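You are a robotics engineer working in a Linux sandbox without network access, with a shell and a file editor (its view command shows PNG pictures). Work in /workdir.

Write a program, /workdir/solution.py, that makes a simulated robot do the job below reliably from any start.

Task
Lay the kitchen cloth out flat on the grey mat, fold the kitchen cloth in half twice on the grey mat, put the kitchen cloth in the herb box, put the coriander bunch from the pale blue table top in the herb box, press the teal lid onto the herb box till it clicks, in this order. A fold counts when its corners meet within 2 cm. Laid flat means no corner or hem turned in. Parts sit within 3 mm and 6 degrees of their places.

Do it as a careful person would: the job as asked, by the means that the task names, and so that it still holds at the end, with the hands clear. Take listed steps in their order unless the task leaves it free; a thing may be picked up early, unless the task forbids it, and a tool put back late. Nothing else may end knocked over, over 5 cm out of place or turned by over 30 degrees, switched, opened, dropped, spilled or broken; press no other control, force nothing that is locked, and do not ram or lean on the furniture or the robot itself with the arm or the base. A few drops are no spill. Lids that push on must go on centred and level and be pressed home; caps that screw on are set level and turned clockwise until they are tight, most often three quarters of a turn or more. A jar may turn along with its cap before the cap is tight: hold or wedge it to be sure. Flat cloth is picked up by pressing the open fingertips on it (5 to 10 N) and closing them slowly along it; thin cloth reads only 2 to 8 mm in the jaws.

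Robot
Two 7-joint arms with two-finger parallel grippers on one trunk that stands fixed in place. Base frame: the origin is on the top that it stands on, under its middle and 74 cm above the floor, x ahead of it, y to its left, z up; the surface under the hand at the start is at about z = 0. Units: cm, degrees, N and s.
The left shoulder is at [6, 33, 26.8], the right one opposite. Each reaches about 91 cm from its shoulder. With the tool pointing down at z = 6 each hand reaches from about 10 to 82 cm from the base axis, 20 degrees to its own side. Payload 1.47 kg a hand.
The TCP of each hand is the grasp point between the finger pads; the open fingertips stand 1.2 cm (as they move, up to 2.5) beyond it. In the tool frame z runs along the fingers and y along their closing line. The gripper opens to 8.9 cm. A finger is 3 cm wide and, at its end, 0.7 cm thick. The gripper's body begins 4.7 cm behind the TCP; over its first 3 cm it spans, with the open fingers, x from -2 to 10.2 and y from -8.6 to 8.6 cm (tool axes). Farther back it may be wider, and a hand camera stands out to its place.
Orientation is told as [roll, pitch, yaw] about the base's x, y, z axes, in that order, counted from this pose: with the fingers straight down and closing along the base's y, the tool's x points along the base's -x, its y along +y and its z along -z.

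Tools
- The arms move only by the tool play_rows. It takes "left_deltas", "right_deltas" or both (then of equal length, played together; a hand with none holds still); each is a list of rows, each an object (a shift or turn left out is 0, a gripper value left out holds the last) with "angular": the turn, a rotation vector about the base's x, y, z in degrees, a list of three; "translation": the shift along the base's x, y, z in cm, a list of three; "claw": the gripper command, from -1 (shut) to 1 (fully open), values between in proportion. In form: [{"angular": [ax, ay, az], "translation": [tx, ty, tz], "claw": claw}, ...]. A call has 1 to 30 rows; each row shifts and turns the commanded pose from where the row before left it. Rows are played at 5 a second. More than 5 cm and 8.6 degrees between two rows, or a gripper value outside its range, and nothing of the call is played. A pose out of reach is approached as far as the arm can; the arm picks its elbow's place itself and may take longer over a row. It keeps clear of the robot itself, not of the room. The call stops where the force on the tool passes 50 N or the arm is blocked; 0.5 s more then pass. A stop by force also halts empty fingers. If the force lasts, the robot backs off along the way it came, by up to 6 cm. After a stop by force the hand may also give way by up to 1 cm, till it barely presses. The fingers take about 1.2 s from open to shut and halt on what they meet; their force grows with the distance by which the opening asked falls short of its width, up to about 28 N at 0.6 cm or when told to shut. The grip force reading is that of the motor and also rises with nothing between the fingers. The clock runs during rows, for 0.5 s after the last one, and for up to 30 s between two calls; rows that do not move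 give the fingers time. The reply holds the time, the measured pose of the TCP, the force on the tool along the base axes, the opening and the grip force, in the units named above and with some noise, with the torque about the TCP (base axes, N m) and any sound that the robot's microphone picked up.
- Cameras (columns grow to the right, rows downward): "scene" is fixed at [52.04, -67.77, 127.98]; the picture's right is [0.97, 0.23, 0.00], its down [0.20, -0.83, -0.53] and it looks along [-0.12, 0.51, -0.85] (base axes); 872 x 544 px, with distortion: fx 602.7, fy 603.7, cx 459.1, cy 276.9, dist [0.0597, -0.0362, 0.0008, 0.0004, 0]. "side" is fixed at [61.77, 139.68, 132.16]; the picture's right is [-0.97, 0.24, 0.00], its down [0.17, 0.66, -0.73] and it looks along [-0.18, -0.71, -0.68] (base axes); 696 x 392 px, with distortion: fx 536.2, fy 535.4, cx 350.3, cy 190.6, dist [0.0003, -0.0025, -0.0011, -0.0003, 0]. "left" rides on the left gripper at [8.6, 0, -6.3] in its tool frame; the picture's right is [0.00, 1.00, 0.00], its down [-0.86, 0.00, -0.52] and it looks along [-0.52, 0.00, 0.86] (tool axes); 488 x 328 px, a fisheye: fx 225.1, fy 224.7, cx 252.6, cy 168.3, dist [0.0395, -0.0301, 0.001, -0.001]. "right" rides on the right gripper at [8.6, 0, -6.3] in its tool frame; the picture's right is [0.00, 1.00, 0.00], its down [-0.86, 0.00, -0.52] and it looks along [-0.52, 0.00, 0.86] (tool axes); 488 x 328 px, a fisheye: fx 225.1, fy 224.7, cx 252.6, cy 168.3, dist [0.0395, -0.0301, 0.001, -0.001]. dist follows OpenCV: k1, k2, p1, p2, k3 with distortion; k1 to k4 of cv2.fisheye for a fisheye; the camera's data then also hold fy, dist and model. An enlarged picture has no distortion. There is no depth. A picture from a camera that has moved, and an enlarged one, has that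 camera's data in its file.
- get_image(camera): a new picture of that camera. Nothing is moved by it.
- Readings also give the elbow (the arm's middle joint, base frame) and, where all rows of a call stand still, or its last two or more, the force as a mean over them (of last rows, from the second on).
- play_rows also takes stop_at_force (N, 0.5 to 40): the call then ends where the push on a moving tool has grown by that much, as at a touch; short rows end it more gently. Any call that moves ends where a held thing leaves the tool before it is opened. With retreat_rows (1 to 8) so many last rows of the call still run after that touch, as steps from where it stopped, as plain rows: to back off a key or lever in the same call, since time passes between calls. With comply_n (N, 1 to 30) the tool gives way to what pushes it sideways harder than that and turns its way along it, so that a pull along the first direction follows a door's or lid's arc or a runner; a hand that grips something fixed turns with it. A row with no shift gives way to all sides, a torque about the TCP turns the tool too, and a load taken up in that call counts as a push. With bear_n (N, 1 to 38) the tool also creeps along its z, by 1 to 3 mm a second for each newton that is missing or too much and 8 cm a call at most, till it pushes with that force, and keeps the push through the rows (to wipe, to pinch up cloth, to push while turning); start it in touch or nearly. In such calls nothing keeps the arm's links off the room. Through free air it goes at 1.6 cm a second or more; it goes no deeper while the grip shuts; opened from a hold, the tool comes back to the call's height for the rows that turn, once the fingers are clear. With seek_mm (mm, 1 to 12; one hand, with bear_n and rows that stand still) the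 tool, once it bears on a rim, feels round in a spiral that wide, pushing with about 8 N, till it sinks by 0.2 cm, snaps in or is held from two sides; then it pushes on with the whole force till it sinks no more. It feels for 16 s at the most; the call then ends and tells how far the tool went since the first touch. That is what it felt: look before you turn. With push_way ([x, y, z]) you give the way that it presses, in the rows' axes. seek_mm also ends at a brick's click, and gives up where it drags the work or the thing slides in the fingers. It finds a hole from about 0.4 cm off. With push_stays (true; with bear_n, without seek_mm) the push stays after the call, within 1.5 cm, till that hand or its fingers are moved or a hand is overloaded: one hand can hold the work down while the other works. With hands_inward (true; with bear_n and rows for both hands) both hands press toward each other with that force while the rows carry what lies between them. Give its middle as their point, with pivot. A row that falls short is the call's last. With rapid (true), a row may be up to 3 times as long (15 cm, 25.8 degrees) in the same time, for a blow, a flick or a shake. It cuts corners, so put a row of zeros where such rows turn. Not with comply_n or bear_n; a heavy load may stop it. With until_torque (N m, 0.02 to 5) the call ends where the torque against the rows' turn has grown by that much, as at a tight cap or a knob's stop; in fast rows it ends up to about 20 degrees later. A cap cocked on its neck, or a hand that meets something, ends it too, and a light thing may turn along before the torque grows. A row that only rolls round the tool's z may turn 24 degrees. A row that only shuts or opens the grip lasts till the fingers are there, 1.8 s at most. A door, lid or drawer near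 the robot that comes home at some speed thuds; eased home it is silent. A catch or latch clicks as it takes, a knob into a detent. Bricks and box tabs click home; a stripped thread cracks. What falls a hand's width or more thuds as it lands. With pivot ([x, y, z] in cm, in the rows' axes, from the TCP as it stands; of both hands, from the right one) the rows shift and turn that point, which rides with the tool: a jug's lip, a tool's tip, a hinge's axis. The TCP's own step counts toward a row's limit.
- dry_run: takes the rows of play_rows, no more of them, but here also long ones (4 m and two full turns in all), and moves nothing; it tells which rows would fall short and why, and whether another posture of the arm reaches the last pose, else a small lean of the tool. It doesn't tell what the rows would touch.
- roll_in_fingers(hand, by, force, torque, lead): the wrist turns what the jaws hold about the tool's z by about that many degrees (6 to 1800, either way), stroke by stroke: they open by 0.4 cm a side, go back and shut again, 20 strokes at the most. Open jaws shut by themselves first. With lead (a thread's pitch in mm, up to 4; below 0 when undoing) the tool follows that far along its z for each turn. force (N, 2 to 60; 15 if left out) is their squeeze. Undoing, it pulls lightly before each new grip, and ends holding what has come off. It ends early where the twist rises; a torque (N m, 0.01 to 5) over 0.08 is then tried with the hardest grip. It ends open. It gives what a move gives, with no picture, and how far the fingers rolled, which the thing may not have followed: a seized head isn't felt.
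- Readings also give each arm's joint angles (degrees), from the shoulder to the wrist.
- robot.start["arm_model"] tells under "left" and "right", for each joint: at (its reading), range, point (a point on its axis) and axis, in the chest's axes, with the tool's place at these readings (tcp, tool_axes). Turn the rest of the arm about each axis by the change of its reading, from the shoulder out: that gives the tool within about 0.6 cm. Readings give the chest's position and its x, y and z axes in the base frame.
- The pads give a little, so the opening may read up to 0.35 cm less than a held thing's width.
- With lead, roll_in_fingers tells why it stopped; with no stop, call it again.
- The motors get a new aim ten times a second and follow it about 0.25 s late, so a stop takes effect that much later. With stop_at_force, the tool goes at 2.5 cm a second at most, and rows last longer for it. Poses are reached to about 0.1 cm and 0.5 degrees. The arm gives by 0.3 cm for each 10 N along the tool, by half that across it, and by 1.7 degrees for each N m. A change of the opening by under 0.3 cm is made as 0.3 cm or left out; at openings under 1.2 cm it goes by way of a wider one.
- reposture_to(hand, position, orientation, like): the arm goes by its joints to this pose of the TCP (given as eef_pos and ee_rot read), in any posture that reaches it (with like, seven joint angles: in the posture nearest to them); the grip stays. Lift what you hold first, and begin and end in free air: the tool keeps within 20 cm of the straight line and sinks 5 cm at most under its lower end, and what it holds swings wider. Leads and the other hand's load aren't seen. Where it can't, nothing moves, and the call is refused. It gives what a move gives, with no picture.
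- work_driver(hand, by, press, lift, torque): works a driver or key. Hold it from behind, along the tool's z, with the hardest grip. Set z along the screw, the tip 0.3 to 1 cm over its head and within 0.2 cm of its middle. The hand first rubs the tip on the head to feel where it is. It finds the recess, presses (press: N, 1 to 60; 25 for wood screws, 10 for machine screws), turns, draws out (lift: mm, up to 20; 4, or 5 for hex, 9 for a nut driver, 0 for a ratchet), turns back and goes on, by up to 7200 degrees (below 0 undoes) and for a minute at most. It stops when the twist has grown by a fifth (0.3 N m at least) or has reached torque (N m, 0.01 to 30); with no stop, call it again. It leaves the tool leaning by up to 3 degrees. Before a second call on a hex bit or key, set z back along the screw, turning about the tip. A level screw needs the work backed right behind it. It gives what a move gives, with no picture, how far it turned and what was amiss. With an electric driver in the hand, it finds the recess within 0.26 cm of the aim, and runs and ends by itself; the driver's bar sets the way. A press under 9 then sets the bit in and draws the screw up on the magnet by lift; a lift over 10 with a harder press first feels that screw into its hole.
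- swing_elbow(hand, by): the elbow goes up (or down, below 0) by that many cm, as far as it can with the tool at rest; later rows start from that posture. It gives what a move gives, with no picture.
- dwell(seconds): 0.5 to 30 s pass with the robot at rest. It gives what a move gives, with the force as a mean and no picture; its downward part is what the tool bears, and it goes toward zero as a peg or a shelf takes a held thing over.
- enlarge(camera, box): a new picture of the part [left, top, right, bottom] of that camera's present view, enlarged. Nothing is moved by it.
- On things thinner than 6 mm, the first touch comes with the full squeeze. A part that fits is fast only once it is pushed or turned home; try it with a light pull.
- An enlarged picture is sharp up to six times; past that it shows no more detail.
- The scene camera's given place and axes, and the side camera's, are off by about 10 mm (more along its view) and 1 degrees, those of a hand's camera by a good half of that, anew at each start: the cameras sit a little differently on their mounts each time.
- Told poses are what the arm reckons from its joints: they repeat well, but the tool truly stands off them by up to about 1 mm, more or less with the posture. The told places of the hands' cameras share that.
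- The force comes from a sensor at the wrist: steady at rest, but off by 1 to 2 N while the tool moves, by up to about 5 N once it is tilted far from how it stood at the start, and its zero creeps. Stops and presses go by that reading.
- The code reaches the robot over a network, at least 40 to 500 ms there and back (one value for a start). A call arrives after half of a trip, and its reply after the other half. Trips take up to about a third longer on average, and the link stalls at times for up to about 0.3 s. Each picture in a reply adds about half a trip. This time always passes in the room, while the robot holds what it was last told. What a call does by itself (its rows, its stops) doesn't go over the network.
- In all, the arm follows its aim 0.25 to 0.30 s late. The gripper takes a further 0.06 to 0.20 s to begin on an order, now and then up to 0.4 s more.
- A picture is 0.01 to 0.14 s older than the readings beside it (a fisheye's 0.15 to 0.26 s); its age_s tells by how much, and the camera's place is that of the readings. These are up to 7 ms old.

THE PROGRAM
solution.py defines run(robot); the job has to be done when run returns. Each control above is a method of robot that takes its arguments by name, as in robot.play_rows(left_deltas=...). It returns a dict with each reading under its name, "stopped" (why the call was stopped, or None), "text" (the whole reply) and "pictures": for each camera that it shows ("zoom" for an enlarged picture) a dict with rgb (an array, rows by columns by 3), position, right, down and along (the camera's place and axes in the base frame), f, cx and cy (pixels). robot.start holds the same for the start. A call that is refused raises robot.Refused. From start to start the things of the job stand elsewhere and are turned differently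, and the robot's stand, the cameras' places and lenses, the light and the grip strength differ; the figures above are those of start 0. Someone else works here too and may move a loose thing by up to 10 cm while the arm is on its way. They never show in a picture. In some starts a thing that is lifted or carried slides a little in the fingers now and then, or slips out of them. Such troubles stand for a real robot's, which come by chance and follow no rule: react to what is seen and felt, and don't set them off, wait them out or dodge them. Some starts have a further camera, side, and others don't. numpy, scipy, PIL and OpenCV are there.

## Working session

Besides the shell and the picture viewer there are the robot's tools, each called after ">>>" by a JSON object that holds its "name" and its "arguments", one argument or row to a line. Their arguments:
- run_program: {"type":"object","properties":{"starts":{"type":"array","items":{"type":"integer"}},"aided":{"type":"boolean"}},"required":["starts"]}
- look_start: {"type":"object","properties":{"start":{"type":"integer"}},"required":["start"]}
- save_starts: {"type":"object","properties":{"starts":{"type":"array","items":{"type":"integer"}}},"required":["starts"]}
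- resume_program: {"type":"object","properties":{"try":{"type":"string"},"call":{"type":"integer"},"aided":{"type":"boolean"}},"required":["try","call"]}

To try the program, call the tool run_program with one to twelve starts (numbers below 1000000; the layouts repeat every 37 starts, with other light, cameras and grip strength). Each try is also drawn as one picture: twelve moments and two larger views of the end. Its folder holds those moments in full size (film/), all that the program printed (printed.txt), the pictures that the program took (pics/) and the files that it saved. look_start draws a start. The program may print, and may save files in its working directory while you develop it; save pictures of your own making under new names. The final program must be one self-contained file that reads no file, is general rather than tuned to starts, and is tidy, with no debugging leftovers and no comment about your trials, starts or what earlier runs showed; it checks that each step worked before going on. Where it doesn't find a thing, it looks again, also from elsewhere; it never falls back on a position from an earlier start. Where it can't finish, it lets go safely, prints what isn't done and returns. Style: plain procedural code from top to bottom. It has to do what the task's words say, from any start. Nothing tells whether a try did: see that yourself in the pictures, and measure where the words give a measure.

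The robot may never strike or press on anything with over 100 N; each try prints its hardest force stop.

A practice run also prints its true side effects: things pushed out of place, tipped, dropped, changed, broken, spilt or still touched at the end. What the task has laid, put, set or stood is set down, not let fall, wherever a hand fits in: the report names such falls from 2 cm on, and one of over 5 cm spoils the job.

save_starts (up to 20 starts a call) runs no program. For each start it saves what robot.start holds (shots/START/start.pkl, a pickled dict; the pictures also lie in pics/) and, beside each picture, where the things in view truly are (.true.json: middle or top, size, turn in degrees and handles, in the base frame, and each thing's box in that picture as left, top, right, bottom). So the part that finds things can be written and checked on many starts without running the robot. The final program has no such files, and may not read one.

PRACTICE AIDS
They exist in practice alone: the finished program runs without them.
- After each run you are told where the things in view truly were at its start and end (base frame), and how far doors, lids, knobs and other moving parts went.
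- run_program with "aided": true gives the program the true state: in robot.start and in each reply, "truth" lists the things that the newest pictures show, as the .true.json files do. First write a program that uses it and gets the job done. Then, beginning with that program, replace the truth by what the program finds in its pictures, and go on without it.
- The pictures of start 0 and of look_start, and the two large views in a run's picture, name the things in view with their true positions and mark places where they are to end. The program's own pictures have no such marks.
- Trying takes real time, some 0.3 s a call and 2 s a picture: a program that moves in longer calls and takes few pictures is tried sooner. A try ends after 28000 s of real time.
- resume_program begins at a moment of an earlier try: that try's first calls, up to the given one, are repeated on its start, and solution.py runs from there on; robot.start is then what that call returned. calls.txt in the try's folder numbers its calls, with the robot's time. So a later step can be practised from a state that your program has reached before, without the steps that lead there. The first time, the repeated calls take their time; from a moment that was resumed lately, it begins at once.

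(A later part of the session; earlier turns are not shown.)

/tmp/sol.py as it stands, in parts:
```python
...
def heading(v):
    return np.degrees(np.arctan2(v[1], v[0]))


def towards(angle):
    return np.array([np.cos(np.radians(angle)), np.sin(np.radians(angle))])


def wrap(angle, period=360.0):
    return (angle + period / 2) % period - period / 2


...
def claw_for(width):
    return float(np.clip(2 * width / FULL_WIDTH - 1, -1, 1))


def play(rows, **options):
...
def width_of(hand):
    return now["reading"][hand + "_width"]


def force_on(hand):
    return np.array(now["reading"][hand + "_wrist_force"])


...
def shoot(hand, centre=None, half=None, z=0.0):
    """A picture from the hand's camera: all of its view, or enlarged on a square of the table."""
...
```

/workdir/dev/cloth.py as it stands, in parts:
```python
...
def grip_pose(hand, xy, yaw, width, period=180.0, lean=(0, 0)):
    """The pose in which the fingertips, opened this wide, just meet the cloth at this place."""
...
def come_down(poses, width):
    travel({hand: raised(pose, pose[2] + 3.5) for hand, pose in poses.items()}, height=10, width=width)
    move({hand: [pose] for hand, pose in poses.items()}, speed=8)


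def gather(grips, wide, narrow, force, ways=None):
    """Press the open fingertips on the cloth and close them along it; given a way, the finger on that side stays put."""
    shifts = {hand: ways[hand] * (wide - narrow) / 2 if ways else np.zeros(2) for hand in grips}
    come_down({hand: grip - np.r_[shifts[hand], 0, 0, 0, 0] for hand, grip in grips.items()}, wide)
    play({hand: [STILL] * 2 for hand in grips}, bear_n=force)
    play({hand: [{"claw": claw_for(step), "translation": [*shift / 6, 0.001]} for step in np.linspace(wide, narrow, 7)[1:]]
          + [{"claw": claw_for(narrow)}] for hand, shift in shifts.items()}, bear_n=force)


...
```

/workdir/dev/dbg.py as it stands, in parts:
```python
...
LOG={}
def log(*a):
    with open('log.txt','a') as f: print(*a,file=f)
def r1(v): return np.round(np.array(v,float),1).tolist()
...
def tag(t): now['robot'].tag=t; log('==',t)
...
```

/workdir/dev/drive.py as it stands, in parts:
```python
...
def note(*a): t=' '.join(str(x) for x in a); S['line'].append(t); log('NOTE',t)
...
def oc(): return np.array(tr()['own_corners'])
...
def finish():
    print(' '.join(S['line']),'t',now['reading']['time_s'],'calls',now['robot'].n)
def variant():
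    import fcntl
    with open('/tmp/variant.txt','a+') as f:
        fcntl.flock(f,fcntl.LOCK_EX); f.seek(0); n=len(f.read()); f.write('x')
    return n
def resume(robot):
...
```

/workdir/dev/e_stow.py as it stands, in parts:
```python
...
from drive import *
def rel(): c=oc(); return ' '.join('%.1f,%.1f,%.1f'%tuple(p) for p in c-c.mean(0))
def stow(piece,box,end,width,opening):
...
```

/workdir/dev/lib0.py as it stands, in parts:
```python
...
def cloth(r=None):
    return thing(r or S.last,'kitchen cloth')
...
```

>>> {"name": "run_program", "arguments": {
  "starts": [1,2,4,7,9,15,12,18,23,24,26,27],
  "aided": true
}}

```text
start 1: the program ran to its end; ended at 409 s after 200 calls; force stops 0; side effects: hb cloth is still touched; picture: runs/165_start1/film.png
truly, at the start (base frame, cm): kitchen cloth middle [21.1, 43.7, 1.9], its own corners [[19.0, 33.5, 0.1], [29.5, 37.1, 1.5], [22.2, 51.3, 1.1], [11.4, 42.3, 0.1]], 25% lying open; grey mat top [36.4, 8.0, 0.3], turned -90.0 degrees; herb box top [51.4, -23.4, 0.4], turned -171.0 degrees; coriander bunch middle [26.7, -31.9, 1.7], turned 135.0 degrees; herb box middle [51.4, -23.4, 3.5], turned -171.0 degrees; herb box lid middle [54.1, 41.0, 1.8], turned 87.0 degrees
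truly, at the end (base frame, cm): kitchen cloth middle [36.4, 11.0, 43.7], its own corners [[36.2, 11.0, 23.8], [41.7, 15.8, 35.9], [35.0, 15.5, 56.3], [40.1, 13.5, 42.3]], 9% lying open; grey mat top [36.4, 8.0, 0.3], turned -90.0 degrees; herb box top [51.4, -23.4, 0.4], turned -171.0 degrees; coriander bunch middle [26.7, -31.9, 1.7], turned 135.0 degrees; herb box middle [51.4, -23.4, 3.5], turned -171.0 degrees; herb box lid middle [54.1, 41.0, 1.8], turned 87.0 degrees; rack post middle [40.4, -45.0, 10.1], turned -90.0 degrees; rack post middle [34.4, -45.0, 10.1], turned -90.0 degrees; rack post middle [28.4, -45.0, 10.1], turned -90.0 degrees; rack post middle [22.4, -45.0, 10.1], turned -90.0 degrees; post holder middle [31.4, -45.0, 1.8], turned -90.0 degrees
[0.25] r36/0.08 l35/0.23 apexl u0.98 y8 layl-1 c0.2 [0.43] r38/0.23 notip l27/0.31 r25/0.20 l33/0.20 apexl none l33/0.35 CAP t 408.8 calls 200

start 2: the program ran to its end; ended at 422 s after 200 calls; force stops 0; side effects: hb cloth is still touched; picture: runs/165_start2/film.png
truly, at the start (base frame, cm): kitchen cloth middle [22.8, 50.1, 2.0], its own corners [[19.9, 41.9, 0.1], [29.1, 44.3, 0.1], [22.7, 57.7, 2.6], [11.8, 46.4, 0.1]], 27% lying open; grey mat top [36.4, 18.0, 0.3], turned -90.0 degrees; herb box top [40.3, -17.1, 0.4], turned -103.0 degrees; coriander bunch middle [16.9, -13.6, 1.7], turned 44.0 degrees; herb box middle [40.3, -17.1, 3.5], turned -103.0 degrees; herb box lid middle [54.2, 47.3, 1.8], turned 146.0 degrees
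truly, at the end (base frame, cm): kitchen cloth middle [43.0, 16.8, 43.6], its own corners [[39.9, 15.6, 28.1], [45.9, 15.6, 26.5], [40.5, 11.6, 51.4], [40.2, 13.2, 51.7]], 8% lying open; grey mat top [36.4, 18.0, 0.3], turned -90.0 degrees; herb box top [40.3, -17.1, 0.4], turned -103.0 degrees; coriander bunch middle [16.9, -13.6, 1.7], turned 44.0 degrees; herb box middle [40.3, -17.1, 3.5], turned -103.0 degrees; herb box lid middle [54.2, 47.3, 1.8], turned 146.0 degrees
[0.27] r30/0.19 l36/0.29 apexl u0.96 y-4 l36/0.29 apexr u0.96 y-4 layr-1 c0.6 [0.83] laylr+1 c0.0 [0.97] pull0 40.6/40.8 g1.5 [0.96] pull1 42.0/39.8 g0.3 [0.99] FLAT@133 [41.6, 40.9] [0.52] STRIP@145 True 1.2 [32.9, 13.1] ridge 0.35 [0.27] Q@163 False spread 3.1 3.1 [17.6, 13.1] [18.3, 13.7] [0.27] r32/0.29 CAP t 421.7 calls 200

start 4: the program ran to its end; ended at 406 s after 200 calls; force stops 0; side effects: hb cloth is still touched; picture: runs/165_start4/film.png
truly, at the start (base frame, cm): kitchen cloth middle [23.2, 41.8, 1.7], its own corners [[16.8, 34.8, 0.1], [25.2, 31.7, 0.1], [29.5, 47.7, 0.1], [17.4, 52.8, 0.2]], 32% lying open; grey mat top [36.4, 8.0, 0.3], turned -90.0 degrees; herb box top [47.1, -27.7, 0.4], turned 24.0 degrees; coriander bunch middle [10.6, -13.5, 1.7], turned -72.0 degrees; herb box middle [47.1, -27.7, 3.5], turned 24.0 degrees; herb box lid middle [54.4, 41.9, 1.8], turned -167.0 degrees
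truly, at the end (base frame, cm): kitchen cloth middle [28.1, 9.9, 47.1], its own corners [[28.1, 16.0, 56.4], [28.0, 16.7, 57.9], [32.7, 13.8, 34.0], [31.7, 15.4, 32.9]], 12% lying open; grey mat top [36.4, 8.0, 0.3], turned -90.0 degrees; herb box top [47.1, -27.7, 0.4], turned 24.0 degrees; coriander bunch middle [10.6, -13.5, 1.7], turned -72.0 degrees; herb box middle [47.1, -27.7, 3.5], turned 24.0 degrees; herb box lid middle [54.4, 41.9, 1.8], turned -167.0 degrees; rack post middle [40.4, -45.0, 10.1], turned -90.0 degrees; rack post middle [34.4, -45.0, 10.1], turned -90.0 degrees; rack post middle [28.4, -45.0, 10.1], turned -90.0 degrees; rack post middle [22.4, -45.0, 10.1], turned -90.0 degrees; post holder middle [31.4, -45.0, 1.8], turned -90.0 degrees
[0.32] r30/0.20 l36/0.20 apexl u0.99 y5 layl-1 c0.2 [0.97] pull0 39.9/41.7 g0.6 [0.98] FLAT@88 [41.0, 40.5] [0.51] STRIP@99 True 0.8 [32.9, 13.2] ridge 0.36 [0.27] Q@117 False spread 2.5 2.5 [17.5, 13.0] [18.0, 13.3] [0.27] e10 r31/1.12 l31/0.28 e12 r28/0.28 l29/0.28 CAP t 406.4 calls 200

start 7: the program ran to its end; ended at 455 s after 200 calls; force stops 0; side effects: hb cloth is still touched; picture: runs/165_start7/film.png
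truly, at the start (base frame, cm): kitchen cloth middle [26.0, 52.9, 2.0], its own corners [[21.8, 42.9, 0.1], [29.6, 44.0, 0.1], [29.2, 59.6, 0.3], [19.7, 53.5, 0.1]], 25% lying open; grey mat top [36.4, 18.0, 0.3], turned -90.0 degrees; herb box top [50.6, -16.9, 0.4], turned -103.0 degrees; coriander bunch middle [11.2, -21.9, 1.7], turned -9.0 degrees; herb box middle [50.6, -16.9, 3.5], turned -103.0 degrees; herb box lid middle [52.7, 49.7, 1.8], turned -168.0 degrees; rack post middle [40.4, -35.0, 10.1], turned -90.0 degrees; rack post middle [34.4, -35.0, 10.1], turned -90.0 degrees; rack post middle [28.4, -35.0, 10.1], turned -90.0 degrees
truly, at the end (base frame, cm): kitchen cloth middle [28.8, 20.4, 44.3], its own corners [[28.0, 24.6, 54.6], [28.5, 27.3, 40.1], [27.2, 14.3, 27.1], [24.1, 18.9, 34.8]], 12% lying open; grey mat top [36.4, 18.0, 0.3], turned -90.0 degrees; herb box top [50.6, -16.9, 0.4], turned -103.0 degrees; coriander bunch middle [11.2, -21.9, 1.7], turned -9.0 degrees; herb box middle [50.6, -16.9, 3.5], turned -103.0 degrees; herb box lid middle [52.7, 49.7, 1.8], turned -168.0 degrees; rack post middle [40.4, -35.0, 10.1], turned -90.0 degrees; rack post middle [34.4, -35.0, 10.1], turned -90.0 degrees; rack post middle [28.4, -35.0, 10.1], turned -90.0 degrees; rack post middle [22.4, -35.0, 10.1], turned -90.0 degrees; post holder middle [31.4, -35.0, 1.8], turned -90.0 degrees
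[0.25] r28/0.19 l30/0.24 r26/0.24 l23/0.76 l25/0.19 r26/0.32 TROUBLE(the cloth does not come to hang from one corner) [0.28] TROUBLE(stopped in row 4 (left hand): the held thing left the tool; ) [0.28] r29/0.24 l31/0.19 CAP t 454.9 calls 200

start 9: the program ran to its end; ended at 408 s after 200 calls; force stops 0; side effects: none; picture: runs/165_start9/film.png
truly, at the start (base frame, cm): kitchen cloth middle [25.0, 53.6, 1.9], its own corners [[19.8, 44.8, 0.2], [29.0, 45.3, 0.1], [27.1, 59.6, 0.1], [12.7, 56.3, 1.7]], 26% lying open; grey mat top [36.4, 18.0, 0.3], turned -90.0 degrees; herb box top [46.3, -16.2, 0.4], turned 164.0 degrees; coriander bunch middle [25.2, -6.4, 1.7], turned 72.0 degrees; herb box middle [46.3, -16.2, 3.5], turned 164.0 degrees; herb box lid middle [58.2, 55.1, 1.8], turned 113.0 degrees; rack post middle [40.4, -35.0, 10.1], turned -90.0 degrees; rack post middle [34.4, -35.0, 10.1], turned -90.0 degrees
truly, at the end (base frame, cm): kitchen cloth middle [46.8, -16.2, 0.9], its own corners [[41.6, -7.8, 1.3], [41.6, -9.9, 2.0], [41.4, -7.5, 0.6], [41.4, -8.1, 0.8]], 26% lying open; grey mat top [36.4, 18.0, 0.3], turned -90.0 degrees; herb box top [46.5, -16.2, 0.4], turned 164.0 degrees; coriander bunch middle [47.2, -16.4, 2.7], turned -18.0 degrees; herb box middle [46.5, -16.2, 3.5], turned 164.0 degrees; herb box lid middle [58.2, 55.1, 1.8], turned 113.0 degrees; rack post middle [40.4, -35.0, 10.1], turned -90.0 degrees; rack post middle [34.4, -35.0, 10.1], turned -90.0 degrees; rack post middle [28.4, -35.0, 10.1], turned -90.0 degrees; rack post middle [22.4, -35.0, 10.1], turned -90.0 degrees; post holder middle [31.4, -35.0, 1.8], turned -90.0 degrees; yellow basket middle [33.4, -49.5, 3.1],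 turned 0.0 degrees
[0.26] r29/0.49 l29/0.20 r39/0.20 apexl u0.79 y-4 l36/0.26 apexr u0.75 y-4 layr-1 c0.5 [0.87] pull1 38.0/39.2 g1.8 [0.99] FLAT@128 [41.1, 40.7] [0.51] STRIP@139 True 1.2 [33.0, 13.5] ridge 0.36 [0.26] Q@157 True spread 2.0 1.4 [16.9, 13.2] [17.0, 13.7] ridge 0.73 rim 72 BOX@177 True spread 2.4 1.8 3.8 bunch [-0.3, 0.2] z 2.0 tilt 35 0.0 carry bunch [-0.2, -0.5] z 2.0 tilt 35 0.0 z3.2 bunch [0.0, 0.2] z 2.7 tilt 31 0.0 IN CAP t 408.0 calls 200

start 15: the program ran to its end; ended at 424 s after 201 calls; force stops 0; side effects: hb cloth is still touched; picture: runs/165_start15/film.png
truly, at the start (base frame, cm): kitchen cloth middle [26.5, 73.0, 2.0], its own corners [[24.8, 63.5, 0.1], [32.1, 67.5, 0.1], [25.7, 79.1, 2.8], [14.5, 72.5, 0.1]], 27% lying open; grey mat top [36.4, 38.0, 0.3], turned -90.0 degrees; herb box top [47.8, 2.5, 0.4], turned 92.0 degrees; coriander bunch middle [18.7, 14.0, 1.7], turned 65.0 degrees; herb box middle [47.8, 2.5, 3.5], turned 92.0 degrees; herb box lid middle [56.7, 67.4, 1.8], turned 150.0 degrees; rack post middle [40.4, -15.0, 10.1], turned -90.0 degrees; rack post middle [34.4, -15.0, 10.1], turned -90.0 degrees; rack post middle [28.4, -15.0, 10.1], turned -90.0 degrees; rack post middle [22.4, -15.0, 10.1], turned -90.0 degrees; post holder middle [31.4, -15.0, 1.8], turned -90.0 degrees; yellow basket middle [33.4, -29.5, 3.1], turned 0.0 degrees
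truly, at the end (base frame, cm): kitchen cloth middle [34.4, 27.0, 41.5], its own corners [[33.2, 26.6, 37.7], [33.7, 22.0, 57.5], [32.7, 26.4, 32.2], [36.7, 29.5, 22.4]], 14% lying open; grey mat top [36.4, 38.0, 0.3], turned -90.0 degrees; herb box top [47.8, 2.5, 0.4], turned 92.0 degrees; coriander bunch middle [18.7, 14.0, 1.7], turned 65.0 degrees; herb box middle [47.8, 2.5, 3.5], turned 92.0 degrees; herb box lid middle [56.7, 67.4, 1.8], turned 150.0 degrees
[0.27] r30/0.20 l35/0.23 apexl u0.97 y-3 l35/0.20 apexr u0.98 y-3 layr-1 c1.4 [0.81] r39/0.12 notip notip l35/0.20 apexl u0.94 y-7 notip notip CAP t 423.9 calls 200

start 12: the program ran to its end; ended at 415 s after 200 calls; force stops 0; side effects: hb cloth is still touched; picture: runs/165_start12/film.png
truly, at the start (base frame, cm): kitchen cloth middle [31.5, 40.0, 2.2], its own corners [[27.3, 32.6, 0.5], [36.9, 34.4, 0.1], [30.8, 46.1, 3.9], [19.5, 38.0, 0.1]], 25% lying open; grey mat top [36.4, 8.0, 0.3], turned -90.0 degrees; herb box top [42.0, -26.1, 0.4], turned 46.0 degrees; coriander bunch middle [14.6, -21.3, 1.7], turned -169.0 degrees; herb box middle [42.0, -26.1, 3.5], turned 46.0 degrees; herb box lid middle [52.3, 49.7, 1.8], turned -72.0 degrees
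truly, at the end (base frame, cm): kitchen cloth middle [35.7, 9.0, 41.0], its own corners [[38.1, 0.9, 35.3], [33.1, 11.2, 48.7], [33.0, 7.1, 34.8], [31.9, 8.7, 24.3]], 12% lying open; grey mat top [36.4, 8.0, 0.3], turned -90.0 degrees; herb box top [42.0, -26.1, 0.4], turned 46.0 degrees; coriander bunch middle [14.6, -21.3, 1.7], turned -169.0 degrees; herb box middle [42.0, -26.1, 3.5], turned 46.0 degrees; herb box lid middle [52.3, 49.7, 1.8], turned -72.0 degrees; rack post middle [40.4, -45.0, 10.1], turned -90.0 degrees; rack post middle [34.4, -45.0, 10.1], turned -90.0 degrees; rack post middle [28.4, -45.0, 10.1], turned -90.0 degrees; rack post middle [22.4, -45.0, 10.1], turned -90.0 degrees; post holder middle [31.4, -45.0, 1.8], turned -90.0 degrees
[0.25] r26/0.27 l35/0.24 apexl u0.71 y-6 l35/0.15 apexr u0.84 y-6 layr-1 c0.2 [0.83] laylr+1 c0.0 [0.97] pull1 41.4/40.3 g0.4 [0.97] FLAT@126 [41.2, 40.4] [0.51] STRIP@137 True 1.2 [33.1, 13.2] ridge 0.36 [0.3] Q@155 False spread 7.2 7.2 [18.2, 13.5] [19.4, 15.7] [0.3] r18/0.44 TROUBLE(stopped in row 16 (right hand): the held thing left the tool) [0.18] CAP t 414.9 calls 200

start 18: the program ran to its end; ended at 442 s after 200 calls; force stops 0; side effects: hb cloth is still touched; picture: runs/165_start18/film.png
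truly, at the start (base frame, cm): kitchen cloth middle [22.5, 51.5, 1.8], its own corners [[17.9, 43.5, 0.1], [25.7, 44.5, 0.1], [28.5, 59.0, 0.3], [13.5, 52.1, 0.1]], 27% lying open; grey mat top [36.4, 18.0, 0.3], turned -90.0 degrees; herb box top [49.3, -16.0, 0.4], turned 161.0 degrees; coriander bunch middle [19.5, -20.2, 1.7], turned -180.0 degrees; herb box middle [49.3, -16.0, 3.5], turned 161.0 degrees; herb box lid middle [51.3, 65.3, 1.8], turned -143.0 degrees; rack post middle [40.4, -35.0, 10.1], turned -90.0 degrees
truly, at the end (base frame, cm): kitchen cloth middle [39.4, 16.4, 40.2], its own corners [[37.9, 10.6, 25.3], [39.2, 9.2, 26.0], [39.5, 13.7, 54.6], [39.5, 13.9, 55.2]], 10% lying open; grey mat top [36.4, 18.0, 0.3], turned -90.0 degrees; herb box top [49.3, -16.0, 0.4], turned 161.0 degrees; coriander bunch middle [19.5, -20.2, 1.7], turned -180.0 degrees; herb box middle [49.3, -16.0, 3.5], turned 161.0 degrees; herb box lid middle [51.3, 65.3, 1.8], turned -143.0 degrees
[0.27] r34/0.16 l35/0.00 l37/0.19 apexl u0.97 y-2 l36/0.16 apexr u0.98 y-2 layr-1 c0.6 [0.81] laylr+1 c0.0 [0.98] FLAT@133 [41.1, 39.9] [0.51] STRIP@144 True 1.3 [33.1, 13.2] ridge 0.35 [0.28] Q@162 False spread 3.8 3.7 [17.6, 13.3] [18.3, 14.2] [0.28] r34/0.16 e10 CAP t 442.2 calls 200

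start 23: the program ran to its end; ended at 445 s after 200 calls; force stops 0; side effects: none; picture: runs/165_start23/film.png
truly, at the start (base frame, cm): kitchen cloth middle [22.6, 53.2, 1.9], its own corners [[17.1, 44.5, 0.1], [24.9, 44.2, 0.1], [27.3, 60.6, 0.1], [13.5, 55.5, 0.1]], 27% lying open; grey mat top [36.4, 18.0, 0.3], turned -90.0 degrees; herb box top [37.6, -17.7, 0.4], turned 87.0 degrees; coriander bunch middle [12.3, -20.4, 1.7], turned 3.0 degrees; herb box middle [37.6, -17.7, 3.5], turned 87.0 degrees; herb box lid middle [57.1, 51.3, 1.8], turned -32.0 degrees
truly, at the end (base frame, cm): kitchen cloth middle [38.0, 26.2, 0.7], its own corners [[32.2, 18.0, 0.7], [32.1, 18.6, 1.4], [31.7, 18.8, 0.4], [32.2, 18.1, 0.4]], 26% lying open; grey mat top [36.4, 18.0, 0.3], turned -90.0 degrees; herb box top [37.6, -17.7, 0.4], turned 87.0 degrees; coriander bunch middle [12.3, -20.4, 1.7], turned 3.0 degrees; herb box middle [37.6, -17.7, 3.5], turned 87.0 degrees; herb box lid middle [57.1, 51.3, 1.8], turned -32.0 degrees; rack post middle [34.4, -35.0, 10.1], turned -90.0 degrees; rack post middle [40.4, -35.0, 10.1], turned -90.0 degrees; rack post middle [28.4, -35.0, 10.1], turned -90.0 degrees; rack post middle [22.4, -35.0, 10.1], turned -90.0 degrees; post holder middle [31.4, -35.0, 1.8], turned -90.0 degrees; yellow basket middle [33.4, -49.5, 3.1], turned 0.0 degrees
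[0.27] r28/0.17 l27/0.29 r25/0.23 l32/0.12 r35/0.29 apexl u0.95 y-6 l35/0.32 apexr u0.96 y-6 layr-1 c0.5 [0.9] pull0 38.8/39.7 g1.0 [0.93] pull1 40.9/38.9 g0.7 [0.99] FLAT@172 [41.0, 41.4] [0.51] STRIP@183 True 0.5 [33.0, 13.3] ridge 0.35 CAP t 444.9 calls 200

start 24: the program ran to its end; ended at 426 s after 200 calls; force stops 0; side effects: hb lid is still touched; picture: runs/165_start24/film.png
truly, at the start (base frame, cm): kitchen cloth middle [23.5, 46.1, 1.9], its own corners [[23.4, 35.2, 0.3], [29.7, 38.9, 0.1], [23.2, 54.3, 0.2], [15.6, 45.5, 0.1]], 26% lying open; grey mat top [36.4, 8.0, 0.3], turned -90.0 degrees; herb box top [54.4, -24.9, 0.4], turned -145.0 degrees; coriander bunch middle [29.2, -25.4, 1.7], turned -79.0 degrees; herb box middle [54.4, -24.9, 3.5], turned -145.0 degrees; herb box lid middle [56.9, 40.5, 1.8], turned -45.0 degrees
truly, at the end (base frame, cm): kitchen cloth middle [54.0, -24.6, 0.8], its own corners [[44.4, -22.8, 1.0], [44.2, -24.0, 1.3], [44.2, -24.2, 0.7], [44.5, -24.4, 0.5]], 27% lying open; grey mat top [36.4, 8.0, 0.3], turned -90.0 degrees; herb box top [54.4, -24.9, 0.4], turned -145.0 degrees; coriander bunch middle [54.8, -24.4, 2.4], turned 33.0 degrees; herb box middle [54.4, -24.9, 3.5], turned -145.0 degrees; herb box lid middle [34.4, 10.4, 4.1], turned -46.0 degrees
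[0.26] r29/0.20 l34/0.20 apexl u0.98 y6 layl-1 c0.2 [0.85] pull0 38.2/38.4 g1.0 [0.93] pull1 40.4/39.6 g0.8 [0.92] pull0 38.4/40.9 g0.5 [0.98] FLAT@102 [40.8, 41.0] [0.51] STRIP@113 True 0.6 [32.9, 13.4] ridge 0.41 [0.26] Q@131 True spread 1.3 1.1 [16.9, 13.2] [17.2, 13.6] ridge 0.8 rim 71 BOX@151 True spread 1.9 1.8 2.9 carry bunch [-0.1, 0.5] z 1.7 tilt 0 0.0 z3.4 IN takel z4.5 taker CAP t 426.0 calls 200

start 26: the program ran to its end; ended at 398 s after 200 calls; force stops 0; side effects: none; picture: runs/165_start26/film.png
truly, at the start (base frame, cm): kitchen cloth middle [21.1, 53.8, 2.2], its own corners [[13.3, 48.4, 0.8], [23.6, 46.1, 0.1], [23.8, 61.1, 0.1], [11.1, 55.8, 0.1]], 24% lying open; grey mat top [36.4, 18.0, 0.3], turned -90.0 degrees; herb box top [43.5, -15.6, 0.4], turned 38.0 degrees; coriander bunch middle [16.3, -19.5, 1.7], turned 106.0 degrees; herb box middle [43.5, -15.6, 3.5], turned 38.0 degrees; herb box lid middle [55.9, 51.8, 1.8], turned -87.0 degrees
truly, at the end (base frame, cm): kitchen cloth middle [43.8, -15.5, 0.9], its own corners [[53.7, -14.7, 0.9], [52.6, -15.6, 1.1], [53.9, -14.8, 0.7], [53.8, -15.0, 0.8]], 26% lying open; grey mat top [36.4, 18.0, 0.3], turned -90.0 degrees; herb box top [43.4, -15.6, 0.4], turned 38.0 degrees; coriander bunch middle [20.4, -6.9, 1.7], turned 105.0 degrees; herb box middle [43.4, -15.6, 3.5], turned 38.0 degrees; herb box lid middle [55.9, 51.8, 1.8], turned -87.0 degrees; rack post middle [22.4, -35.0, 10.1], turned -90.0 degrees; rack post middle [28.4, -35.0, 10.1], turned -90.0 degrees; post holder middle [31.4, -35.0, 1.8], turned -90.0 degrees; rack post middle [34.4, -35.0, 10.1], turned -90.0 degrees; rack post middle [40.4, -35.0, 10.1], turned -90.0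 degrees; yellow basket middle [33.4, -49.5, 3.1], turned 0.0 degrees
[0.24] r32/0.23 l36/0.11 apexl u0.95 y-6 l35/0.19 apexr u0.96 y-6 layr-1 c0.5 [0.86] laylr+1 c0.0 [0.98] pull1 41.9/40.3 g0.3 [0.98] FLAT@125 [41.8, 40.8] [0.51] STRIP@136 True 0.8 [33.4, 13.6] ridge 0.42 [0.28] Q@154 True spread 1.9 1.9 [17.2, 13.3] [17.7, 14.0] ridge 1.03 rim 68 BOX@175 True spread 1.6 1.5 2.6 bunch [-0.4, -0.2] z 1.7 tilt 0 0.0 carry bunch [0.5, -0.8] z 1.7 tilt 0 0.0 z3.9 carry bunch [-0.1, -0.5] z 1.7 tilt 0 0.0 CAP t 397.6 calls 200

start 27: the program ran to its end; ended at 446 s after 200 calls; force stops 0; side effects: hb cloth is still touched; picture: runs/165_start27/film.png
truly, at the start (base frame, cm): kitchen cloth middle [29.9, 56.5, 2.1], its own corners [[28.2, 46.2, 0.2], [34.9, 49.2, 0.1], [33.6, 66.5, 0.6], [24.7, 54.9, 0.3]], 25% lying open; grey mat top [36.4, 18.0, 0.3], turned -90.0 degrees; herb box top [40.6, -15.9, 0.4], turned 89.0 degrees; coriander bunch middle [11.4, -4.9, 1.7], turned 66.0 degrees; herb box middle [40.6, -15.9, 3.5], turned 89.0 degrees; herb box lid middle [54.9, 50.7, 1.8], turned 8.0 degrees
truly, at the end (base frame, cm): kitchen cloth middle [39.9, 18.0, 0.6], its own corners [[34.5, 32.8, 0.6], [34.2, 33.2, 0.4], [34.2, 2.5, 0.4], [34.7, 3.3, 0.6]], 47% lying open; grey mat top [36.4, 18.0, 0.3], turned -90.0 degrees; herb box top [40.6, -15.9, 0.4], turned 89.0 degrees; coriander bunch middle [11.4, -4.9, 1.7], turned 66.0 degrees; herb box middle [40.6, -15.9, 3.5], turned 89.0 degrees; herb box lid middle [54.9, 50.7, 1.8], turned 8.0 degrees; rack post middle [34.4, -35.0, 10.1], turned -90.0 degrees; rack post middle [40.4, -35.0, 10.1], turned -90.0 degrees; rack post middle [28.4, -35.0, 10.1], turned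 -90.0 degrees; rack post middle [22.4, -35.0, 10.1], turned -90.0 degrees; post holder middle [31.4, -35.0, 1.8], turned -90.0 degrees; yellow basket middle [33.4, -49.5, 3.1], turned 0.0 degrees
[0.25] r34/0.20 l27/0.20 r28/0.33 l31/0.20 r34/0.20 apexl u0.97 y5 layl-1 c0.5 [0.78] laylr+1 c0.0 [0.94] pull0 39.1/41.8 g1.1 [0.91] layFLIPlr-1 c0.3 [0.67] laylr+1 c0.0 [0.99] FLAT@185 [40.6, 39.6] [0.5] STRIP@196 True 1.0 [33.4, 13.4] CAP t 445.3 calls 200
```

```bash
cd /workdir/dev; cat > f2.py <<'EOF'
import sys,glob,re,cv2,numpy as np
ims=[]
for d in sorted(sum([glob.glob(f'/workdir/runs/{q}_start*') for q in sys.argv[1].split('+')],[])):
    L=open(d+'/log.txt').read().split('\n')
    for i,l in enumerate(L):
        if l.startswith('NOTE Q@'):
            k=max(j for j in range(i) if L[j].startswith('NOTE STRIP')); blk=L[k:i]
            print(d.split('start')[-1],l[5:34],L[k+1][8:].replace(' ',''))
            C=[np.array(eval(x[x.index('[['):x.index(']]')+2])) for x in blk if x.strip().startswith('cloth [[')]
            tops=[x.split('top')[-1] for x in blk if x.strip().startswith('cloth [[')]
            for j in (3,7,9): print('    moved',np.round((C[j]-C[0])[:,1],1),'x',np.round((C[j]-C[0])[:,0],1),'top',tops[j])
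            print('    z0',C[0][:,2],'top0',tops[0],[x[5:].replace(' ','') for x in blk if x.startswith('HANG')][-1]); print('    end',L[i+1][8:].replace(' ',''))
            ns=[int(x.split()[1]) for x in L[:i] if x.startswith('SEEN')][-2:]
            ims.append(np.vstack([cv2.resize(cv2.imread(d+'/shape%02d.png'%n),(300,300),interpolation=cv2.INTER_AREA) for n in ns]))
cv2.imwrite('/tmp/m.png',np.hstack(ims))
EOF
python3 f2.py 165
```

```text
12 Q@155 False spread 7.2 7.2 [1 [[-0.1,-16.6,-0.3],[0.2,-15.7,0.5],[0.0,16.3,0.2],[-0.2,16.1,-0.3]]
    moved [ 0.5  1.  -1.2 -0.7] x [0.1 0.2 0.1 0.1] top 2.3
    moved [ 2.1  2.8 -3.5 -2.7] x [0.7 0.6 0.2 0.3] top 4.1
    moved [ 2.1  2.8 -3.4 -2.7] x [0.7 0.6 0.2 0.3] top 4.4
    z0 [0.4 1.2 0.9 0.4] top0 1.3 [[-3.1,-1.9,-18.0],[-4.8,-2.4,-15.0],[-6.9,1.0,-13.8],[-6.3,-0.5,-15.7]][0.36]
    end [[2.3,-2.6,-0.4],[0.8,0.1,0.8],[-2.5,2.7,-0.4],[-0.5,-0.3,-0.1]]
18 Q@162 False spread 3.8 3.7 [1 [[-0.3,-16.5,-0.2],[0.3,-15.8,0.7],[0.1,16.2,-0.2],[-0.1,16.0,-0.2]]
    moved [ 0.6  1.  -1.3 -1.2] x [ 0.2  0.1 -0.1  0. ] top 3.1
    moved [ 2.3  2.8 -3.7 -3.7] x [0.5 0.4 0.  0. ] top 4.4
    moved [ 2.3  2.8 -3.7 -3.7] x [0.5 0.4 0.  0. ] top 4.4
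    z0 [0.4 1.3 0.4 0.4] top0 1.5 [[-4.5,-3.0,-17.4],[-4.6,-3.9,-14.8],[-6.4,-0.8,-14.6],[-6.2,-0.8,-15.0]][0.35]
    end [[0.9,-2.0,-0.8],[0.6,0.0,0.7],[-0.9,1.2,0.1],[-0.6,0.7,0.1]]
2 Q@163 False spread 3.1 3.1 [1 [[0.1,-16.6,-0.3],[0.1,-15.8,0.6],[-0.0,16.1,-0.1],[-0.1,16.2,-0.3]]
    moved [ 0.4  1.  -1.4 -0.8] x [0.2 0.  0.  0.1] top 2.7
    moved [ 2.2  3.  -3.6 -2.9] x [0.4 0.2 0.1 0.3] top 4.2
    moved [ 2.2  3.  -3.5 -2.9] x [0.4 0.2 0.1 0.3] top 4.2
    z0 [0.4 1.3 0.6 0.4] top0 1.3 [[-5.2,-2.7,-16.9],[-5.5,-3.0,-14.9],[-6.5,0.7,-14.8],[-4.7,-0.5,-17.0]][0.35]
    end [[0.2,-1.2,-0.2],[-0.0,0.6,0.6],[-1.0,1.5,-0.2],[0.9,-0.9,-0.2]]
24 Q@131 True spread 1.3 1.1 [16 [[-0.1,-16.0,0.0],[0.1,-16.2,-0.1],[-0.1,16.4,-0.1],[0.0,15.8,0.1]]
    moved [ 1.1  1.1 -1.1 -1.1] x [ 0.  -0.1  0.1  0.1] top 2.5
    moved [ 3.1  3.1 -3.1 -3. ] x [0.2 0.1 0.8 0.7] top 4.2
    moved [ 3.1  3.  -3.  -3. ] x [0.2 0.1 0.7 0.7] top 4.2
    z0 [0.7 0.6 0.6 0.8] top0 1.3 [[-6.6,-2.6,-15.0],[-5.5,-2.4,-15.8],[-5.1,-1.2,-16.2],[-5.0,0.0,-15.4]][0.41]
    end [[-0.5,0.3,0.3],[0.0,-0.3,0.5],[0.3,-0.5,-0.3],[0.1,0.6,-0.4]]
26 Q@154 True spread 1.9 1.9 [17 [[0.1,-16.8,-0.0],[-0.1,-16.0,0.1],[0.1,16.5,-0.0],[-0.1,16.2,-0.0]]
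    moved [ 1.   1.  -1.2 -1.2] x [0.  0.2 0.  0. ] top 2.8
    moved [ 3.   3.  -3.4 -3.2] x [0.4 0.5 0.4 0.3] top 4.1
    moved [ 3.   2.9 -3.3 -3.1] x [0.4 0.5 0.3 0.3] top 4.3
    z0 [0.4 0.5 0.4 0.4] top0 1.1 [[-5.3,-1.8,-16.9],[-5.2,-1.8,-15.3],[-6.3,0.2,-15.9],[-5.6,0.2,-16.4]][0.34]
    end [[0.4,-0.7,0.0],[0.2,0.5,0.2],[-0.9,0.7,-0.1],[0.4,-0.5,-0.2]]
4 Q@117 False spread 2.5 2.5 [1 [[-0.3,-16.3,-0.2],[-0.1,-15.9,0.5],[0.5,16.1,-0.0],[-0.2,16.2,-0.2]]
    moved [ 0.4  1.1 -1.1 -0.6] x [ 0.1  0.1 -0.1 -0.1] top 2.1
    moved [ 2.1  2.9 -3.1 -2.7] x [0.5 0.3 0.  0.1] top 4.2
    moved [ 2.1  2.9 -3.1 -2.6] x [0.5 0.3 0.  0.1] top 4.1
    z0 [0.4 1.1 0.6 0.4] top0 1.2 [[-5.0,-0.9,-17.0],[-5.0,-2.3,-15.0],[-5.0,-0.8,-15.8],[-4.7,-0.8,-17.2]][0.36]
    end [[0.1,-1.1,-0.3],[-0.0,0.7,0.7],[-0.6,1.2,0.0],[0.7,-0.9,-0.4]]
9 Q@157 True spread 2.0 1.4 [16 [[-0.1,-16.4,-0.4],[0.2,-15.9,0.8],[-0.1,16.4,-0.2],[0.0,16.0,-0.2]]
    moved [ 1.1  1.1 -1.2 -1. ] x [ 0.   0.   0.  -0.1] top 2.4
    moved [ 3.3  3.3 -3.4 -3.2] x [0.4 0.4 0.2 0.1] top 4.5
    moved [ 3.3  3.2 -3.3 -3.2] x [0.4 0.4 0.2 0.1] top 4.6
    z0 [0.4 1.5 0.6 0.5] top0 1.5 [[-6.1,-2.6,-15.5],[-6.1,-3.4,-14.7],[-6.9,-0.7,-15.0],[-6.0,-0.8,-15.6]][0.36]
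    end [[0.0,-0.4,0.1],[0.4,0.1,1.0],[-0.7,0.6,-0.5],[0.3,-0.4,-0.5]]
```

View /tmp/m.png

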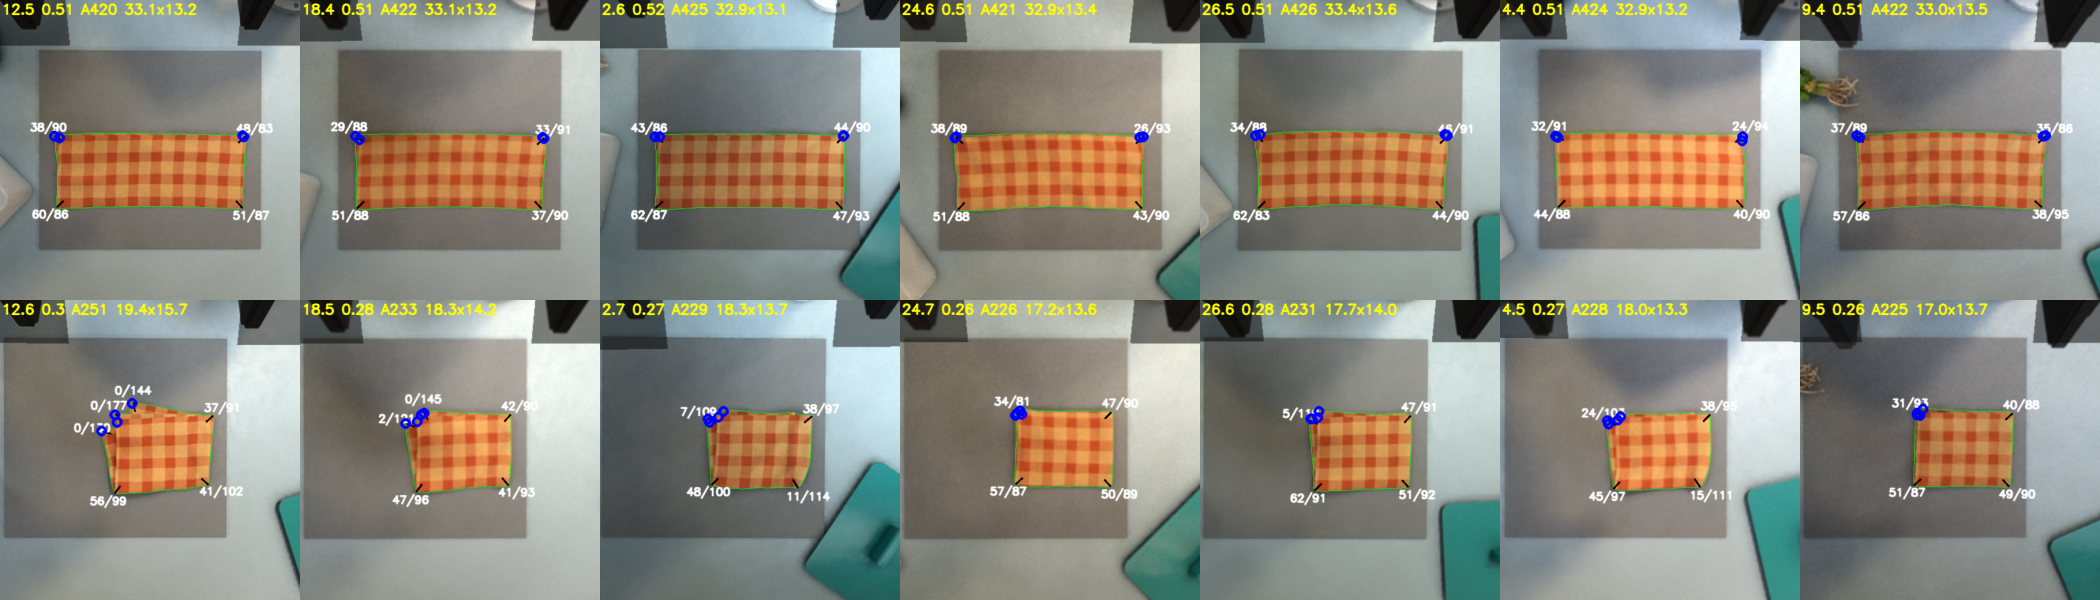

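```bash
cd /workdir/dev; cat > f1.py <<'EOF'
import sys,glob,re,cv2,numpy as np
for d in sorted(sum([glob.glob(f'/workdir/runs/{q}_start*') for q in sys.argv[1].split('+')],[])):
    L=open(d+'/log.txt').read().split('\n')
    for i,l in enumerate(L):
        if l.startswith('NOTE STRIP@'):
            k=max(j for j in range(i) if L[j].startswith('NOTE FLAT')); blk=L[k:i]
            C=[np.array(eval(x[x.index('[['):x.index(']]')+2])) for x in blk if x.strip().startswith('cloth [[')]
            H=[x for x in blk if x.startswith('HANG')][-1]; h=np.array(eval(H[5:H.index(']]')+2]))
            c=C[0]-C[0].mean(0)*[1,1,0]; o=np.lexsort((c[:,0]>0,c[:,1]>0))
            f=lambda a:' '.join('%5.1f,%5.1f,%5.1f|'%tuple(p) for p in a[o])
            print(d.split('start')[-1],H[H.index(']]')+2:],o); print('  flat',f(c)); print('  hang',f(h)); print('  end ',f(C[-1]-C[-1].mean(0)*[1,1,0]))
EOF
python3 f1.py 165; grep -A14 "NOTE STRIP" ../runs/165_start2/log.txt | cut -c1-150 | head -5; awk '/NOTE STRIP/{f=1} f' ../runs/165_start2/log.txt | grep -E "play_rows| l n" | head -20 | cut -c1-100
```

```text
12  [0.24, 0.24] [1 0 2 3]
  flat -12.2,-15.6,  1.0|  12.5,-16.6,  0.4| -12.9, 15.9,  0.6|  12.6, 16.2,  0.7|
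  hang  -2.6,-15.8,-12.6|  -1.8,-16.7,-13.4|  -3.8, 16.4,-12.4|  -1.8, 15.9,-13.4|
  end    0.2,-15.7,  1.2|  -0.1,-16.6,  0.4|   0.0, 16.3,  0.9|  -0.2, 16.1,  0.4|
18  [0.24, 0.24] [1 0 2 3]
  flat -12.4,-15.3,  1.1|  12.3,-16.6,  0.8| -12.6, 16.1,  0.4|  12.5, 15.9,  0.4|
  hang  -3.3,-15.7,-12.4|  -1.0,-16.2,-13.5|  -2.9, 16.3,-12.5|  -2.2, 15.8,-13.2|
  end    0.3,-15.8,  1.3|  -0.3,-16.5,  0.4|   0.1, 16.2,  0.4|  -0.1, 16.0,  0.4|
2  [0.29, 0.24] [1 0 2 3]
  flat -12.8,-15.8,  1.0|  12.7,-16.6,  0.7| -12.8, 16.3,  0.4|  12.8, 16.1,  0.7|
  hang  -2.4,-15.7,-13.0|  -1.8,-16.2,-13.7|  -3.1, 16.6,-12.6|  -1.4, 16.3,-13.2|
  end    0.1,-15.8,  1.3|   0.1,-16.6,  0.4|  -0.0, 16.1,  0.6|  -0.1, 16.2,  0.4|
23  [0.23, 0.23] [1 0 2 3]
  flat -15.0,-14.2,  0.9|  10.3,-17.8,  0.4| -10.3, 17.7,  0.9|  14.9, 14.4,  0.4|
  hang  -2.8,-16.0,-12.7|  -2.2,-16.2,-13.5|  -4.0, 16.6,-12.7|  -2.8, 15.7,-13.1|
  end   -0.1,-16.2,  1.0|  -0.2,-16.4,  0.5|   0.0, 16.3,  1.4|   0.2, 16.2,  1.1|
24  [0.24, 0.24] [0 1 3 2]
  flat -12.3,-15.8,  0.4|  13.2,-16.1,  0.4| -13.1, 15.3,  0.5|  12.3, 16.7,  0.6|
  hang  -3.5,-16.5,-12.7|  -2.5,-16.3,-13.2|  -2.8, 15.7,-12.6|  -2.1, 16.2,-13.4|
  end   -0.1,-16.1,  0.7|   0.1,-16.2,  0.6|   0.0, 15.9,  0.8|  -0.1, 16.4,  0.6|
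26  [0.23, 0.23] [1 0 2 3]
  flat -12.8,-15.8,  0.4|  12.9,-16.6,  0.5| -12.9, 16.3,  0.4|  12.8, 16.0,  0.6|
  hang  -1.7,-15.7,-13.3|  -1.4,-16.4,-13.6|  -3.6, 16.9,-12.9|  -1.8, 16.1,-13.6|
  end   -0.1,-15.9,  0.5|   0.1,-16.8,  0.4|   0.1, 16.5,  0.4|  -0.1, 16.1,  0.4|
27  [0.23, 0.23] [3 2 0 1]
  flat -12.5,-15.0,  0.4|  11.9,-16.7,  0.4| -12.0, 16.1,  0.4|  12.5, 15.7,  1.4|
  hang  -2.5,-15.4,-12.2|  -1.1,-16.3,-13.4|  -2.5, 16.2,-12.6|   0.1, 15.8,-12.4|
  end    0.3,-15.8,  0.6|  -0.2,-16.6,  0.4|   0.1, 16.0,  0.6|  -0.2, 16.2,  0.4|
4  [0.24, 0.24] [1 0 2 3]
  flat -12.0,-16.2,  0.8|  13.6,-15.6,  0.8| -13.4, 15.2,  0.4|  11.8, 16.6,  0.4|
  hang  -4.3,-15.8,-12.7|  -0.0,-15.8,-13.5|  -3.0, 16.3,-12.3|  -1.5, 16.2,-13.4|
  end   -0.1,-15.9,  1.1|  -0.3,-16.3,  0.4|   0.5, 16.1,  0.6|  -0.2, 16.2,  0.4|
9  [0.23, 0.23] [1 0 2 3]
  flat -14.5,-14.1,  1.1|  10.4,-17.7,  0.4| -10.6, 17.6,  0.4|  14.6, 14.3,  0.4|
  hang  -3.6,-15.4,-12.6|  -2.8,-15.9,-13.5|  -3.9, 16.9,-12.5|  -1.5, 16.3,-13.1|
  end    0.2,-15.9,  1.5|  -0.1,-16.4,  0.4|  -0.1, 16.4,  0.6|   0.0, 16.0,  0.5|
NOTE STRIP@145 True 1.2 [32.9, 13.1]
CORNERS [[0.1, -16.6, -0.3], [0.1, -15.8, 0.6], [-0.0, 16.1, -0.1], [-0.1, 16.2, -0.3]]
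146 play_rows w634 t316.9 
     l n6 [39.9, 18.3, 6.0] [0, 0, 180] F[0.1, -0.4, 0.5] w4.51 g0.0 q[36, 0, -12, 149, 0, 31, 24] e56.09
     cloth [[34.0, 1.7, 0.4], [34.0, 2.5, 1.3], [33.9, 34.4, 0.6], [33.8, 34.5, 0.4]] 0.52 top1.3
146 play_rows w634 t316.9 
     l n6 [39.9, 18.3, 6.0] [0, 0, 180] F[0.1, -0.4, 0.5] w4.51 g0.0 q[36, 0, -12, 149, 0, 31, 24] e
147 play_rows w637 t318.8 
     l n3 [40.1, 18.2, 2.8] [0, 0, 180] F[-0.7, 0.1, 8.2] w4.51 g0.5 q[36, 6, -12, 150, 3, 24, 22] e
148 play_rows w639 t319.8 bear_n=7
     l n2 [40.1, 18.1, 2.8] [0, 0, 180] F[-0.4, 0.0, 6.0] w4.48 g0.2 q[36, 6, -12, 150, 3, 24, 22] e
149 play_rows w647 t323.3 bear_n=7
     l n7 [40.2, 18.2, 3.0] [0, 0, 180] F[-0.9, 0.7, 8.1] w1.92 g1.1 q[35, 6, -12, 150, 3, 25, 21] e
150 play_rows w650 t324.5 
     l n3 [39.8, 18.3, 5.4] [0, 0, 180] F[0.4, 0.7, 0.1] w7.01 g0.0 q[35, 1, -12, 150, 0, 30, 23] e5
151 play_rows w651 t325.8 
     l n3 [40.0, 18.2, 2.3] [0, 0, 180] F[-1.9, 0.6, 8.6] w7.07 g2.0 q[35, 7, -11, 150, 3, 24, 21] e
152 play_rows w654 t326.8 bear_n=7
     l n2 [40.0, 18.2, 2.4] [0, 0, 180] F[-1.0, 0.7, 6.2] w7.04 g2.0 q[35, 7, -11, 150, 3, 24, 21] e
153 play_rows w668 t330.5 bear_n=7
     l n7 [40.1, 18.2, 3.0] [0, 0, 180] F[0.8, 0.0, 5.4] w2.27 g0.8 q[35, 6, -11, 150, 2, 25, 22] e5
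154 play_rows w670 t331.4 
     l n1 [39.8, 18.2, 3.5] [0, 0, 180] F[0.3, -0.1, 0.3] w2.56 g0.1 q[35, 4, -11, 150, 2, 25, 22] e
155 play_rows w672 t332.2 
     l n1 [40.0, 18.1, 3.7] [0, 0, 180] F[0.2, -0.1, 0.3] w2.56 g0.0 q[35, 4, -11, 150, 2, 26, 22] e
```

```bash
cd /workdir/dev; cat > e_fold.py <<'EOF'
import sys; sys.path.insert(0,'/workdir/dev')
from drive import *
def rel(o=None): c=oc(); return ' '.join('%.1f,%.1f,%.1f'%tuple(p) for p in c-(c.mean(0) if o is None else o))
H='left'
def close(a,b,force,n):
    play({H:[STILL]*2},bear_n=force)
    play({H:[{'claw':claw_for(w),'translation':[0,0,0.001]} for i,w in enumerate(np.linspace(a,b,n+1)[1:])]+[{'claw':claw_for(b)}]},bear_n=force)
def fold(box,seed,stop,force,n,off):
    yaw=wrap(box['angle']-90,180)-180; place=box['centre']+[off,0]; c0=oc()
    cloth.come_down({H:grip_pose(H,place,yaw,seed,360)},seed); close(seed,stop,force,n)
    note('seed',r1((oc()-c0)[:,1]),width_of(H),force_on(H)[2]); tag('g'); shoot(H,place,7,1)
V=[(4.5,2,13,2,0),(4.5,2,7,2,0),(4.5,2,7,6,0),(6.5,4,10,2,0),(4.5,2,10,2,3.5),(4.5,2,10,1,0)]
def run(robot):
    m=resume(robot); LOG['cap']=30; v=V[variant()%len(V)]; note(v)
    try:
        c=oc()[:,:2]; e=c[c[:,1]>m[1]].mean(0)-c[c[:,1]<m[1]].mean(0); a=heading(e)
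        fold({'centre':c.mean(0)+6.3*towards(a-90),'angle':a},*v)
    except Cap: note('CAP')
    except Exception as e: note('EXC',repr(e)[:90]); log(traceback.format_exc())
    finish()
EOF
cp e_fold.py ../solution.py; rm -f /tmp/variant.txt
```

```text
(no output)
```

>>> {"name": "resume_program", "arguments": {
  "try": "165_start4",
  "call": 99,
  "aided": true
}}

```text
start 4: the program ran to its end; ended at 223 s after 8 calls; force stops 0; side effects: hb cloth is still touched; picture: runs/166_start4/film.png
truly, at the start (base frame, cm): kitchen cloth middle [23.2, 41.8, 1.7], its own corners [[16.8, 34.8, 0.1], [25.2, 31.7, 0.1], [29.5, 47.7, 0.1], [17.4, 52.8, 0.2]], 32% lying open; grey mat top [36.4, 8.0, 0.3], turned -90.0 degrees; herb box top [47.1, -27.7, 0.4], turned 24.0 degrees; coriander bunch middle [10.6, -13.5, 1.7], turned -72.0 degrees; herb box middle [47.1, -27.7, 3.5], turned 24.0 degrees; herb box lid middle [54.4, 41.9, 1.8], turned -167.0 degrees
truly, at the end (base frame, cm): kitchen cloth middle [40.1, 8.0, 0.5], its own corners [[34.3, -7.4, 0.4], [34.5, -6.9, 1.1], [34.8, 23.1, 0.6], [34.0, 23.1, 0.4]], 49% lying open; grey mat top [36.4, 8.0, 0.3], turned -90.0 degrees; herb box top [47.1, -27.7, 0.4], turned 24.0 degrees; coriander bunch middle [10.6, -13.5, 1.7], turned -72.0 degrees; herb box middle [47.1, -27.7, 3.5], turned 24.0 degrees; herb box lid middle [54.4, 41.9, 1.8], turned -167.0 degrees; rack post middle [34.4, -45.0, 10.1], turned -90.0 degrees; rack post middle [40.4, -45.0, 10.1], turned -90.0 degrees; rack post middle [28.4, -45.0, 10.1], turned -90.0 degrees; rack post middle [22.4, -45.0, 10.1], turned -90.0 degrees; post holder middle [31.4, -45.0, 1.8], turned -90.0 degrees; yellow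 basket middle [33.4, -59.5, 3.1], turned 0.0 degrees
(4.5, 2, 13, 2, 0) seed [0.9, 1.0, -1.0, -1.1] 2.12 13.0 t 222.2 calls 6
```

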